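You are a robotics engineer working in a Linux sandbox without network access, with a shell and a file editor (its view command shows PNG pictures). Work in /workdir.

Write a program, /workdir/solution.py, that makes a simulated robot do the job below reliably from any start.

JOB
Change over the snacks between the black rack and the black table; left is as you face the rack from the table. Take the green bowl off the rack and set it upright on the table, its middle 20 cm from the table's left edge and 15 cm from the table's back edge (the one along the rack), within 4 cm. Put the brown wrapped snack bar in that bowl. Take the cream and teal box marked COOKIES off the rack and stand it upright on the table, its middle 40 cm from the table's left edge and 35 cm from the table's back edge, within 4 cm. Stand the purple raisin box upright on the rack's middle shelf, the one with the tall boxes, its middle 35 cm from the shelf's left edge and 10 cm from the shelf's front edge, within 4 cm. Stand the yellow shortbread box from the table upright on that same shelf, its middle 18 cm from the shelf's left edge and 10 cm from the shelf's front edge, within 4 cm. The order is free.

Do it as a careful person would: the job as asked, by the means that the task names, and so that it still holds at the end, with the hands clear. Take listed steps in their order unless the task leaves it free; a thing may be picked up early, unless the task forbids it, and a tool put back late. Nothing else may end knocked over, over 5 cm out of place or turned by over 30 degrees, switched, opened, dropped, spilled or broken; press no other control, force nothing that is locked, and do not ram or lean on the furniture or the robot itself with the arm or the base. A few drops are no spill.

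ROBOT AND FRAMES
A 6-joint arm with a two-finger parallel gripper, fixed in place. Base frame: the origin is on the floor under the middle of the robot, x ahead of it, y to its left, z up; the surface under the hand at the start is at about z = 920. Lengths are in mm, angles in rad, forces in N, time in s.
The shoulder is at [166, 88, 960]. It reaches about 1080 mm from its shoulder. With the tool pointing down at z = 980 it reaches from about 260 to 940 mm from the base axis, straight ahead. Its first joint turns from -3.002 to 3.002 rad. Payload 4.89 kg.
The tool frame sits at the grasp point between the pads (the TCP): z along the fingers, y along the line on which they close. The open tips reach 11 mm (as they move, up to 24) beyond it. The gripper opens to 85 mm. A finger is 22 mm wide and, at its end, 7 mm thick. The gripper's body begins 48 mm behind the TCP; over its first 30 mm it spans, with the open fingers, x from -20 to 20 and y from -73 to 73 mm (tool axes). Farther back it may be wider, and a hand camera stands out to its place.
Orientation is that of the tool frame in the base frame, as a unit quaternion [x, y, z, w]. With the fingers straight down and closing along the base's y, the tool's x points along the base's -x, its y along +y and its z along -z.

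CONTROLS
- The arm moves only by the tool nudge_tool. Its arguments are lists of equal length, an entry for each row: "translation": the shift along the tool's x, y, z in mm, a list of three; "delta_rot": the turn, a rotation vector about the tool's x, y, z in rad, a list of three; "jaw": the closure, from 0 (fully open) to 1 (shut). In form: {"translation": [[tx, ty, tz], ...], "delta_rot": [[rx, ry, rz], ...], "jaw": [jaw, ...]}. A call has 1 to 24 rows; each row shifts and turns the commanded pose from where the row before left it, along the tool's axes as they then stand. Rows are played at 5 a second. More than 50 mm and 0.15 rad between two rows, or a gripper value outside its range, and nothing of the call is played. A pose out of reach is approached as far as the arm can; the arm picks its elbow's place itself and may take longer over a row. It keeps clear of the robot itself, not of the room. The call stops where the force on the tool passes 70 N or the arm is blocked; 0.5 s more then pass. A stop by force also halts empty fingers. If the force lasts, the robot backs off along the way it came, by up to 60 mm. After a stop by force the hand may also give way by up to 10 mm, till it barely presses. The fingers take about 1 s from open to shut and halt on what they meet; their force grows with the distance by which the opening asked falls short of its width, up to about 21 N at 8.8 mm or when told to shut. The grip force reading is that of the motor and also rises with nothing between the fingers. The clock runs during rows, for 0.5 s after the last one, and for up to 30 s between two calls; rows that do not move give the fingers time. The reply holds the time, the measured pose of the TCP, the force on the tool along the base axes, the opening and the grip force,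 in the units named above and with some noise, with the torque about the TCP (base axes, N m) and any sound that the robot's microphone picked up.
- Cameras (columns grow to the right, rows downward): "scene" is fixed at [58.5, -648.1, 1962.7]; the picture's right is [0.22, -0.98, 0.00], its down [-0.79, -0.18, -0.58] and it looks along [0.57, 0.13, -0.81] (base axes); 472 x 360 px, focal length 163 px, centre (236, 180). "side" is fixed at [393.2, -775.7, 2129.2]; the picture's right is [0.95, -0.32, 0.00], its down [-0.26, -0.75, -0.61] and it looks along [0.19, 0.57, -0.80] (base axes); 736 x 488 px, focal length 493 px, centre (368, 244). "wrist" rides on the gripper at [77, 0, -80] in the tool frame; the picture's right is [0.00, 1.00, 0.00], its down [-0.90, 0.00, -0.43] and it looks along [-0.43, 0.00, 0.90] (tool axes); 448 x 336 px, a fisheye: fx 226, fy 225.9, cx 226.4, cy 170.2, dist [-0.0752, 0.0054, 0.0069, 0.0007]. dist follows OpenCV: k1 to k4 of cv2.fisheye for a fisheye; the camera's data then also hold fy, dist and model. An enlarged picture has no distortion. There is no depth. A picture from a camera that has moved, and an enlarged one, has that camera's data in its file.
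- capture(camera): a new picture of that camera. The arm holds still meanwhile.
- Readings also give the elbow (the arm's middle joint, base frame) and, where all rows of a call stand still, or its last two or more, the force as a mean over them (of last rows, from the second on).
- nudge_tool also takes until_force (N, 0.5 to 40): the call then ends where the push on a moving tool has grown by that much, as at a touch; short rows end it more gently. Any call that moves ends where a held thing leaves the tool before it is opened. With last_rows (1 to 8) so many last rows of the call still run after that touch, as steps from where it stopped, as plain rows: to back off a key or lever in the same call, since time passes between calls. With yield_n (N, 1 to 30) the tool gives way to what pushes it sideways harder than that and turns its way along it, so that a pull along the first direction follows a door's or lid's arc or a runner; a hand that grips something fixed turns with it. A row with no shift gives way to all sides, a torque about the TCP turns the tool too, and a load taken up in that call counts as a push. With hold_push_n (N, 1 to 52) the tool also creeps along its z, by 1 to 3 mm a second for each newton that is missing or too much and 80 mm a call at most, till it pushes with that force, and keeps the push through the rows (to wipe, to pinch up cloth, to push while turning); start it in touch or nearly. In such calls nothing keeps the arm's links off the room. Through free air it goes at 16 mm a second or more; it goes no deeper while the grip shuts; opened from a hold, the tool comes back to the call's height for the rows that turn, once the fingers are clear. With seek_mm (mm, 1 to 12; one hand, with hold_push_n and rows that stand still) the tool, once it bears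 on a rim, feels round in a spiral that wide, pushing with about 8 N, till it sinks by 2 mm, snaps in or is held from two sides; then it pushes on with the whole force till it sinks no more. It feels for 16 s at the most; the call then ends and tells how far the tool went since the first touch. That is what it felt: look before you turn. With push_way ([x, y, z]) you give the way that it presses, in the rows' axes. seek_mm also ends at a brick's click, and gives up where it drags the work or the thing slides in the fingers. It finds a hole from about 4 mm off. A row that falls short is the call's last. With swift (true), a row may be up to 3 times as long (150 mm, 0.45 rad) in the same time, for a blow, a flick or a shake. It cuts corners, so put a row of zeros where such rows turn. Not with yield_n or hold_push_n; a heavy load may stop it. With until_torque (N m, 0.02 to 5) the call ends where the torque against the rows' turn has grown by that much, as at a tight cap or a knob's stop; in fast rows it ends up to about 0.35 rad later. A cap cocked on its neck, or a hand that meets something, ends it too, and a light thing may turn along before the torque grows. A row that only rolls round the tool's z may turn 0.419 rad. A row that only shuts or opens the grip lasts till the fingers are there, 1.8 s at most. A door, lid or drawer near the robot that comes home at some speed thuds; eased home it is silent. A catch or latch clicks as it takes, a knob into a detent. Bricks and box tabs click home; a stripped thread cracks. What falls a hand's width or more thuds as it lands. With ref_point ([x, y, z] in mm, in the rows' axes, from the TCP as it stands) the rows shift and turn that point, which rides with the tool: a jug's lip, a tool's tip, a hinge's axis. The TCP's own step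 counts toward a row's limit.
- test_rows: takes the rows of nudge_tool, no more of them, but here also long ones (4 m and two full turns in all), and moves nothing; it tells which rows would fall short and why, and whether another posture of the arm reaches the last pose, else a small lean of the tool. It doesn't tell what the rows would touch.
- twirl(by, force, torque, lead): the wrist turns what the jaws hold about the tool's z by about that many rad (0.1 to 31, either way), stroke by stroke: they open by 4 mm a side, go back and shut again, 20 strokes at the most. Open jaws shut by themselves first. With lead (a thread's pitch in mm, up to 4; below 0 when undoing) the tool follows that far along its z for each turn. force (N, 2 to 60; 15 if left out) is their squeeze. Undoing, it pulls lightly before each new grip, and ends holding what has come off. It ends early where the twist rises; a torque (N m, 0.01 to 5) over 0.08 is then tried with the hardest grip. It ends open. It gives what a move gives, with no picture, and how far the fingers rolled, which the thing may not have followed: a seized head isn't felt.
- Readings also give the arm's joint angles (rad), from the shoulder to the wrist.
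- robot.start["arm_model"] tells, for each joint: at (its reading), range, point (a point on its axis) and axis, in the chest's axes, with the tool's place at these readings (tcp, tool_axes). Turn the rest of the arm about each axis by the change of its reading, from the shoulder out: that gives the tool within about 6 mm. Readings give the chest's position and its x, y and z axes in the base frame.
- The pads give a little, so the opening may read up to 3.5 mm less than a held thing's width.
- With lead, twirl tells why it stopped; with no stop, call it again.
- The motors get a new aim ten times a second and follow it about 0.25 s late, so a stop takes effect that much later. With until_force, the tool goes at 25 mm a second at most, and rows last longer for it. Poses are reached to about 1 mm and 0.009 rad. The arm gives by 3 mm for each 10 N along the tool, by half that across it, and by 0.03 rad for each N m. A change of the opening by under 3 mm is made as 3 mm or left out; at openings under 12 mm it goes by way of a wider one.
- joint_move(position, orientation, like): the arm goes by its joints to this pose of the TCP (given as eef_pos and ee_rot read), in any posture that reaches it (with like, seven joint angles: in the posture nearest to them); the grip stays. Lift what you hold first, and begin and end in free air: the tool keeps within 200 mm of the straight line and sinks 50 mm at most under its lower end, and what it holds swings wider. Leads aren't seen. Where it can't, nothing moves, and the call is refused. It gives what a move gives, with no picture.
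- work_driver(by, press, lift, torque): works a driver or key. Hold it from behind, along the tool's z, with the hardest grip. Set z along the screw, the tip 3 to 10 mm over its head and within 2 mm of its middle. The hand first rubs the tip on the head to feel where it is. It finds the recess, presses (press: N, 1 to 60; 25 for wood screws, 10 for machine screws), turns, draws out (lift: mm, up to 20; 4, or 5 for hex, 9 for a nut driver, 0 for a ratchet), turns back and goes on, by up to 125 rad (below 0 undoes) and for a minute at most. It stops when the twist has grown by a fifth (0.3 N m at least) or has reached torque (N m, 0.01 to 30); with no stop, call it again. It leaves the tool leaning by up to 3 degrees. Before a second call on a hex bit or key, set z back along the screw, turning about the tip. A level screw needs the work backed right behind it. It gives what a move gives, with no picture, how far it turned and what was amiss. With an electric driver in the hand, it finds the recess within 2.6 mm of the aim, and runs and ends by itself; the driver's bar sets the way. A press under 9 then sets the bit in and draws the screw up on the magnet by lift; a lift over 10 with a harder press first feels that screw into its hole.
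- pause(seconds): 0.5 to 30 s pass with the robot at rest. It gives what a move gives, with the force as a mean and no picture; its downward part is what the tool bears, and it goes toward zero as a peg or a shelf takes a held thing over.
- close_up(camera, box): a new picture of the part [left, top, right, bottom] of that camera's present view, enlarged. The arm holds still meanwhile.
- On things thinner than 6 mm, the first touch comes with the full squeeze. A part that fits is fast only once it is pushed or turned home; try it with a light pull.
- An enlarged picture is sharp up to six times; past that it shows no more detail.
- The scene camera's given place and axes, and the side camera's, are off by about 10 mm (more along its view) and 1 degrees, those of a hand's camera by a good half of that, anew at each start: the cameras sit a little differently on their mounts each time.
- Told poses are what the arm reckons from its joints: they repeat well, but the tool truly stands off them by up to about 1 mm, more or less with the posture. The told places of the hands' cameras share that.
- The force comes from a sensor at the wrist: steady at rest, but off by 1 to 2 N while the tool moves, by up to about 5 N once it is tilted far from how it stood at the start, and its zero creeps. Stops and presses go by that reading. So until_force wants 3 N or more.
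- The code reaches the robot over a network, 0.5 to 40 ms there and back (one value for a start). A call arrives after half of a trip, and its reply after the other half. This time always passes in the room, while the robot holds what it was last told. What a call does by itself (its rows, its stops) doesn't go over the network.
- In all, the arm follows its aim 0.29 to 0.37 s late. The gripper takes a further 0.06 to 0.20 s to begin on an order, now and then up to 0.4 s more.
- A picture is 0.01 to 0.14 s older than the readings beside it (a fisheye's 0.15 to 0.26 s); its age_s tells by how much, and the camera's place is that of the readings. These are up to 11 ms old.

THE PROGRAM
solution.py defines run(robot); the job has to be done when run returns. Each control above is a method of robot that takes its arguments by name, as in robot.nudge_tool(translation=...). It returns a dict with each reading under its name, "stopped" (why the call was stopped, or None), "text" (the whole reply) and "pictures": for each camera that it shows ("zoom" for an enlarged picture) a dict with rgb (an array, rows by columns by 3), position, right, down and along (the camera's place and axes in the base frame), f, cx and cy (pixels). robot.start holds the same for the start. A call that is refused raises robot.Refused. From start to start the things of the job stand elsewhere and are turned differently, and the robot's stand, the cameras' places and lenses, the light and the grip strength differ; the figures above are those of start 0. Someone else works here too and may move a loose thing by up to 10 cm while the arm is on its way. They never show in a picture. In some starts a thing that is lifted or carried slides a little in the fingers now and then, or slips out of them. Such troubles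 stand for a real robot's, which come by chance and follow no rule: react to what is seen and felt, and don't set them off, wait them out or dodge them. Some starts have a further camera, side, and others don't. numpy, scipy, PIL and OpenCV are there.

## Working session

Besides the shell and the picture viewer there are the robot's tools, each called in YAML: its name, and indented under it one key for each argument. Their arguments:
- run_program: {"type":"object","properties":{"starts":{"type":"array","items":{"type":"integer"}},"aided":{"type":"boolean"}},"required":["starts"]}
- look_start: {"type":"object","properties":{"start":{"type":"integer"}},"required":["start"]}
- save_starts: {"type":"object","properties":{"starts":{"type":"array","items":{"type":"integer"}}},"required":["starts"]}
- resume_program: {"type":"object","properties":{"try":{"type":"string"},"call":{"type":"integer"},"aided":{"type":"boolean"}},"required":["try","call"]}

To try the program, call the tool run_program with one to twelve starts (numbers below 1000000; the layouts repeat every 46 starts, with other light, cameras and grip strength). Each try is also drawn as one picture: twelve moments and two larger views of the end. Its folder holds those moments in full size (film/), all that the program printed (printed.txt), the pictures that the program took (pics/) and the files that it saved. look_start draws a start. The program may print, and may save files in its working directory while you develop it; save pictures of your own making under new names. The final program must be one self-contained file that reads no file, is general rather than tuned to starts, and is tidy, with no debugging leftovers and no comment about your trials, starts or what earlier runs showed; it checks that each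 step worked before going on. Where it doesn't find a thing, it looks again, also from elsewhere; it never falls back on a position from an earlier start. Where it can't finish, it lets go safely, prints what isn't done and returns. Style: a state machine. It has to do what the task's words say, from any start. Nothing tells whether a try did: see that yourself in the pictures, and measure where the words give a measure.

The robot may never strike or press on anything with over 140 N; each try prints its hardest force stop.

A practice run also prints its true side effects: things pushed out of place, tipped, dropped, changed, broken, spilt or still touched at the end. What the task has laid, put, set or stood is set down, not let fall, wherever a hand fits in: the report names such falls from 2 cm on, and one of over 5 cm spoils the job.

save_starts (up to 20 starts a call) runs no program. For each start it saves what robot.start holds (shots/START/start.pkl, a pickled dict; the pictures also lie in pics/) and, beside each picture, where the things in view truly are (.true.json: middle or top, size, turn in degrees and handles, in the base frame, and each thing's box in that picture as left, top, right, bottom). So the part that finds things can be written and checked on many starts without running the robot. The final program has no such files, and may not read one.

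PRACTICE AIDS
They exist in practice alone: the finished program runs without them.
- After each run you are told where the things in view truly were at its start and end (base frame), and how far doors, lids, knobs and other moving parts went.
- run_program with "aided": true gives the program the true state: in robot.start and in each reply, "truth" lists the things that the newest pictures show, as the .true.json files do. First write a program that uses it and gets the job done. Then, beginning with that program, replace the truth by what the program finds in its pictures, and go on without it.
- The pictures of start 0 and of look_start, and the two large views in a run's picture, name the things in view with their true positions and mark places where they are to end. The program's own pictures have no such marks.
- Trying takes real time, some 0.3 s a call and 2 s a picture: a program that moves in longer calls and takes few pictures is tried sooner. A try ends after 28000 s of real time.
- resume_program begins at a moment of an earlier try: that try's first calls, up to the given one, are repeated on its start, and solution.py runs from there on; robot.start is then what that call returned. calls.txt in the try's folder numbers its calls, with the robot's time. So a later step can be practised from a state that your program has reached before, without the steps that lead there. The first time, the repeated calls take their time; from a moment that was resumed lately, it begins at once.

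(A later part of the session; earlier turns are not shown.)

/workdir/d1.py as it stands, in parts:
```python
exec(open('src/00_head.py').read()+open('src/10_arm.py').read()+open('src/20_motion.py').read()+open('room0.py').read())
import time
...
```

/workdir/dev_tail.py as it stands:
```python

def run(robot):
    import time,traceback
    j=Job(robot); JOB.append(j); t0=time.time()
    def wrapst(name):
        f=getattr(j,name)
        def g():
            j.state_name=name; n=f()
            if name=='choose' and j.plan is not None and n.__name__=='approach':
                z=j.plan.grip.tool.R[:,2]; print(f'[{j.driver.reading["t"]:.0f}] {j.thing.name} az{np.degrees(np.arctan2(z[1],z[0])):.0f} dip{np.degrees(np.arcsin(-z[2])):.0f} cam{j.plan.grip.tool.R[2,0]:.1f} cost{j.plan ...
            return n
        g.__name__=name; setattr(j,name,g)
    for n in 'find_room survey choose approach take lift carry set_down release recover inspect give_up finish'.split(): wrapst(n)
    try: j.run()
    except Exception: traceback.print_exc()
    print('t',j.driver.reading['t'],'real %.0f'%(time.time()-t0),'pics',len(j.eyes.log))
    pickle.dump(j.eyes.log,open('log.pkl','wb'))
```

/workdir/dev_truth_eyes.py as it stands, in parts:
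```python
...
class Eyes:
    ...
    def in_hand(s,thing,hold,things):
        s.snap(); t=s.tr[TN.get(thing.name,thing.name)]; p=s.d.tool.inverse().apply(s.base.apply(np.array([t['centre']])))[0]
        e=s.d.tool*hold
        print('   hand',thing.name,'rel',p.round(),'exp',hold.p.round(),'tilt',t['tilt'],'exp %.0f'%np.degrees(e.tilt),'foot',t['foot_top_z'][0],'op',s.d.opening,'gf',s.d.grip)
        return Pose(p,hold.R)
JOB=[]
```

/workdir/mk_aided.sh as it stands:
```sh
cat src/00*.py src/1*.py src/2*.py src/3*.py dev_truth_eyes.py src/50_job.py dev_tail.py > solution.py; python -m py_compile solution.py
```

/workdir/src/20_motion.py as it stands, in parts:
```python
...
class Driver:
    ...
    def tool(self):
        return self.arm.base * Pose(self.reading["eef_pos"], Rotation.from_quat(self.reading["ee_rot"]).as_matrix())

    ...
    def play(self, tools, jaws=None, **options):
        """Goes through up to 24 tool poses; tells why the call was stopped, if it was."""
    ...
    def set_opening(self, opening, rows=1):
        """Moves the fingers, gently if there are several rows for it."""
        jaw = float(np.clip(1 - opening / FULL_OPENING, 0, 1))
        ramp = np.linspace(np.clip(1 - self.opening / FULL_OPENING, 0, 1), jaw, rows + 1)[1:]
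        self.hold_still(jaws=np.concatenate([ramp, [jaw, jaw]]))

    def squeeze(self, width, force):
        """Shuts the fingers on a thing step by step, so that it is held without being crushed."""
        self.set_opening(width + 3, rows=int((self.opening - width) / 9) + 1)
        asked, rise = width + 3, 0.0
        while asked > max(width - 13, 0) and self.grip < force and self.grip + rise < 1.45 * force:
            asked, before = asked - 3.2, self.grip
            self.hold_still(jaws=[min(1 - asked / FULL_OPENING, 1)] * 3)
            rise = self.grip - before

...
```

View /workdir/v/a.png

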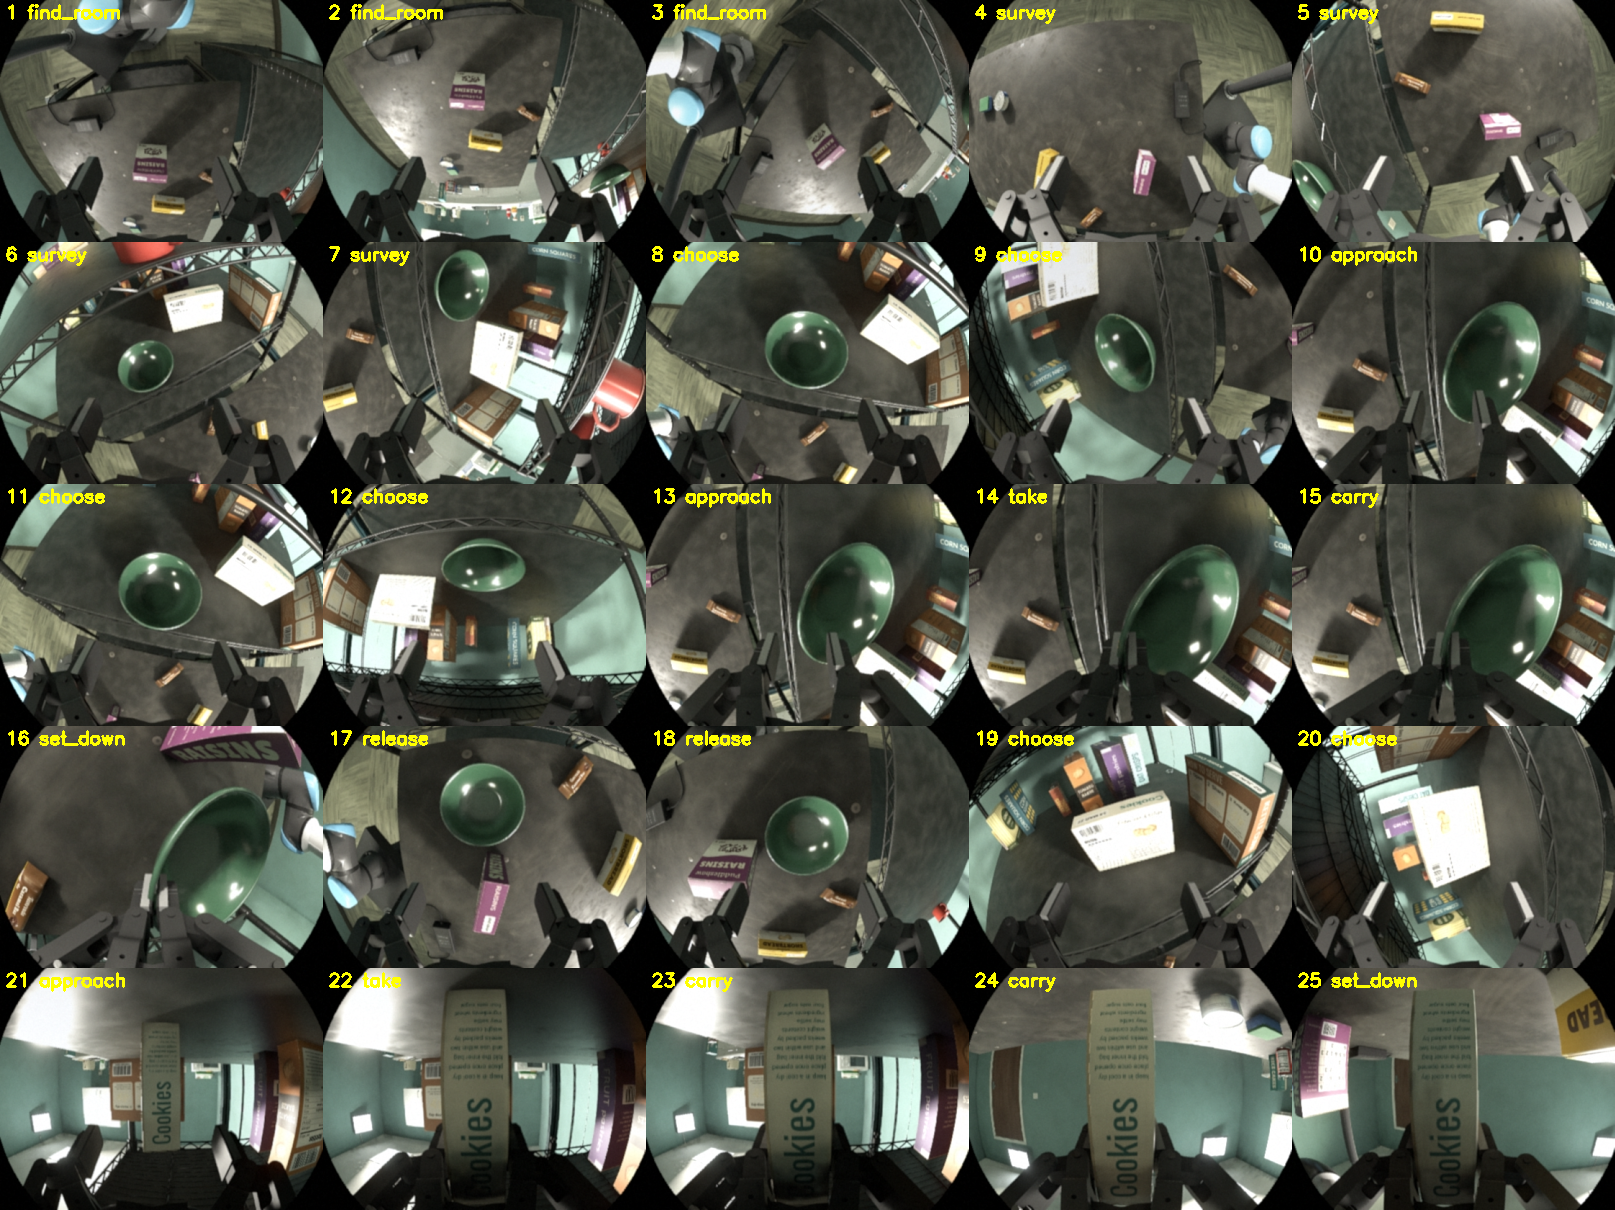

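View /workdir/v/b.png

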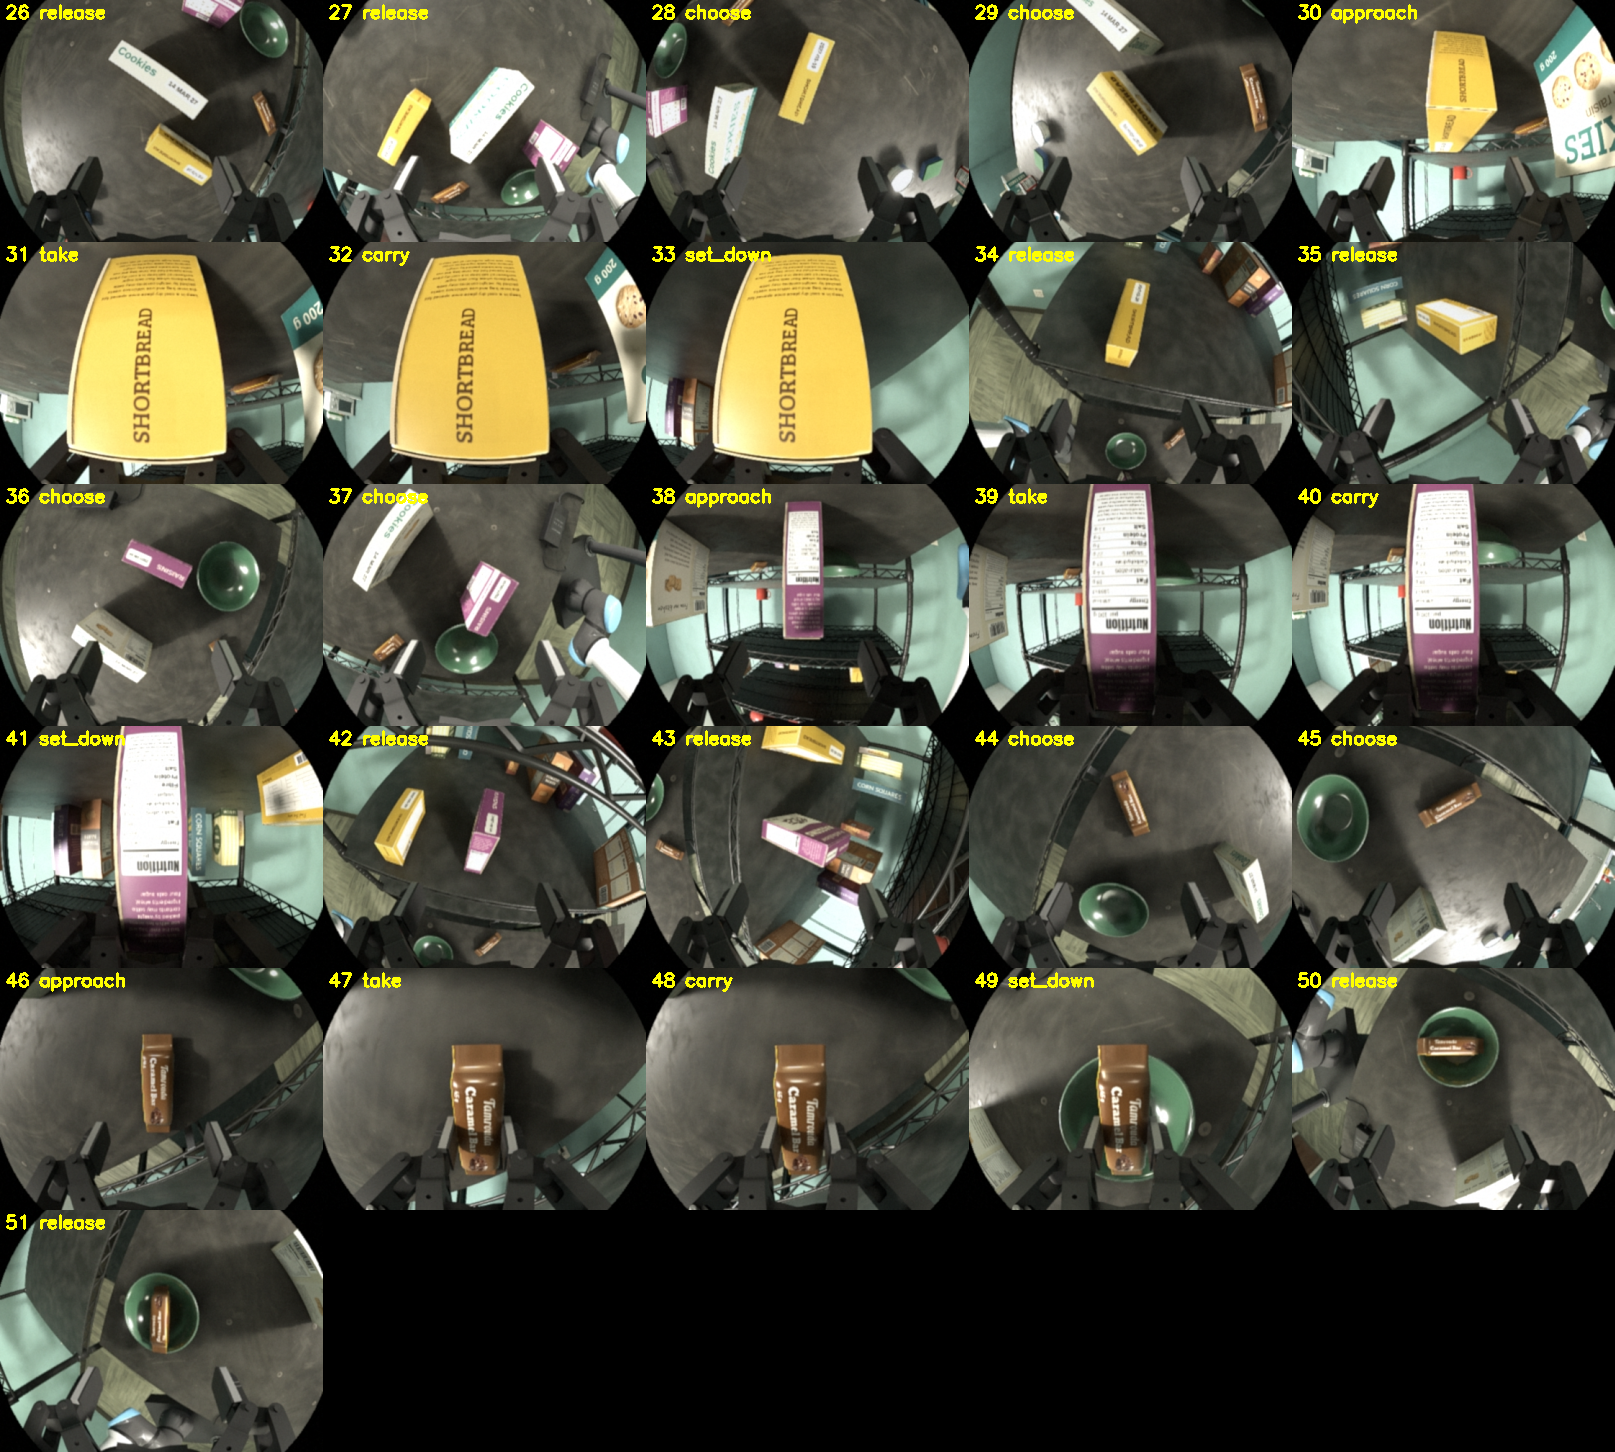

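```bash
cd /workdir; python - <<'E'
s=open('src/20_motion.py').read()
s=s.replace('''        self.set_opening(width + 3, rows=int((self.opening - width) / 9) + 1)
        asked, rise''','''        if width < 12:
            return self.set_opening(0, rows=6)
        self.set_opening(width + 3, rows=int((self.opening - width) / 9) + 1)
        asked, rise''')
s=s.replace("while asked > max(width - 13, 0) and","while asked > width - 13 and")
open('src/20_motion.py','w').write(s)
s=open('dev_tail.py').read()
s=s.replace("    try: j.run()","""    play=j.driver.play
    def play2(tools,jaws=None,**o):
        r=play(tools,jaws,**o); d=j.driver
        if (r and not o) or (not r and np.linalg.norm(d.tool.p-tools.p[-1])>6): print('   PLAY',r,d.tool.p,'aim',tools.p[-1],'q',d.joints,d.reading['text'][:260].replace(chr(10),' '))
        return r
    j.driver.play=play2
    try: j.run()""")
open('dev_tail.py','w').write(s)
s=open('dev_truth_eyes.py').read()
s=s.replace("        print('   hand'","        if np.linalg.norm(p-hold.p)>4 or abs(t['tilt']-np.degrees(e.tilt))>3: print('   hand',JOB[0].state_name")
open('dev_truth_eyes.py','w').write(s)
E
sh mk_aided.sh
```

```text
(no output)
```

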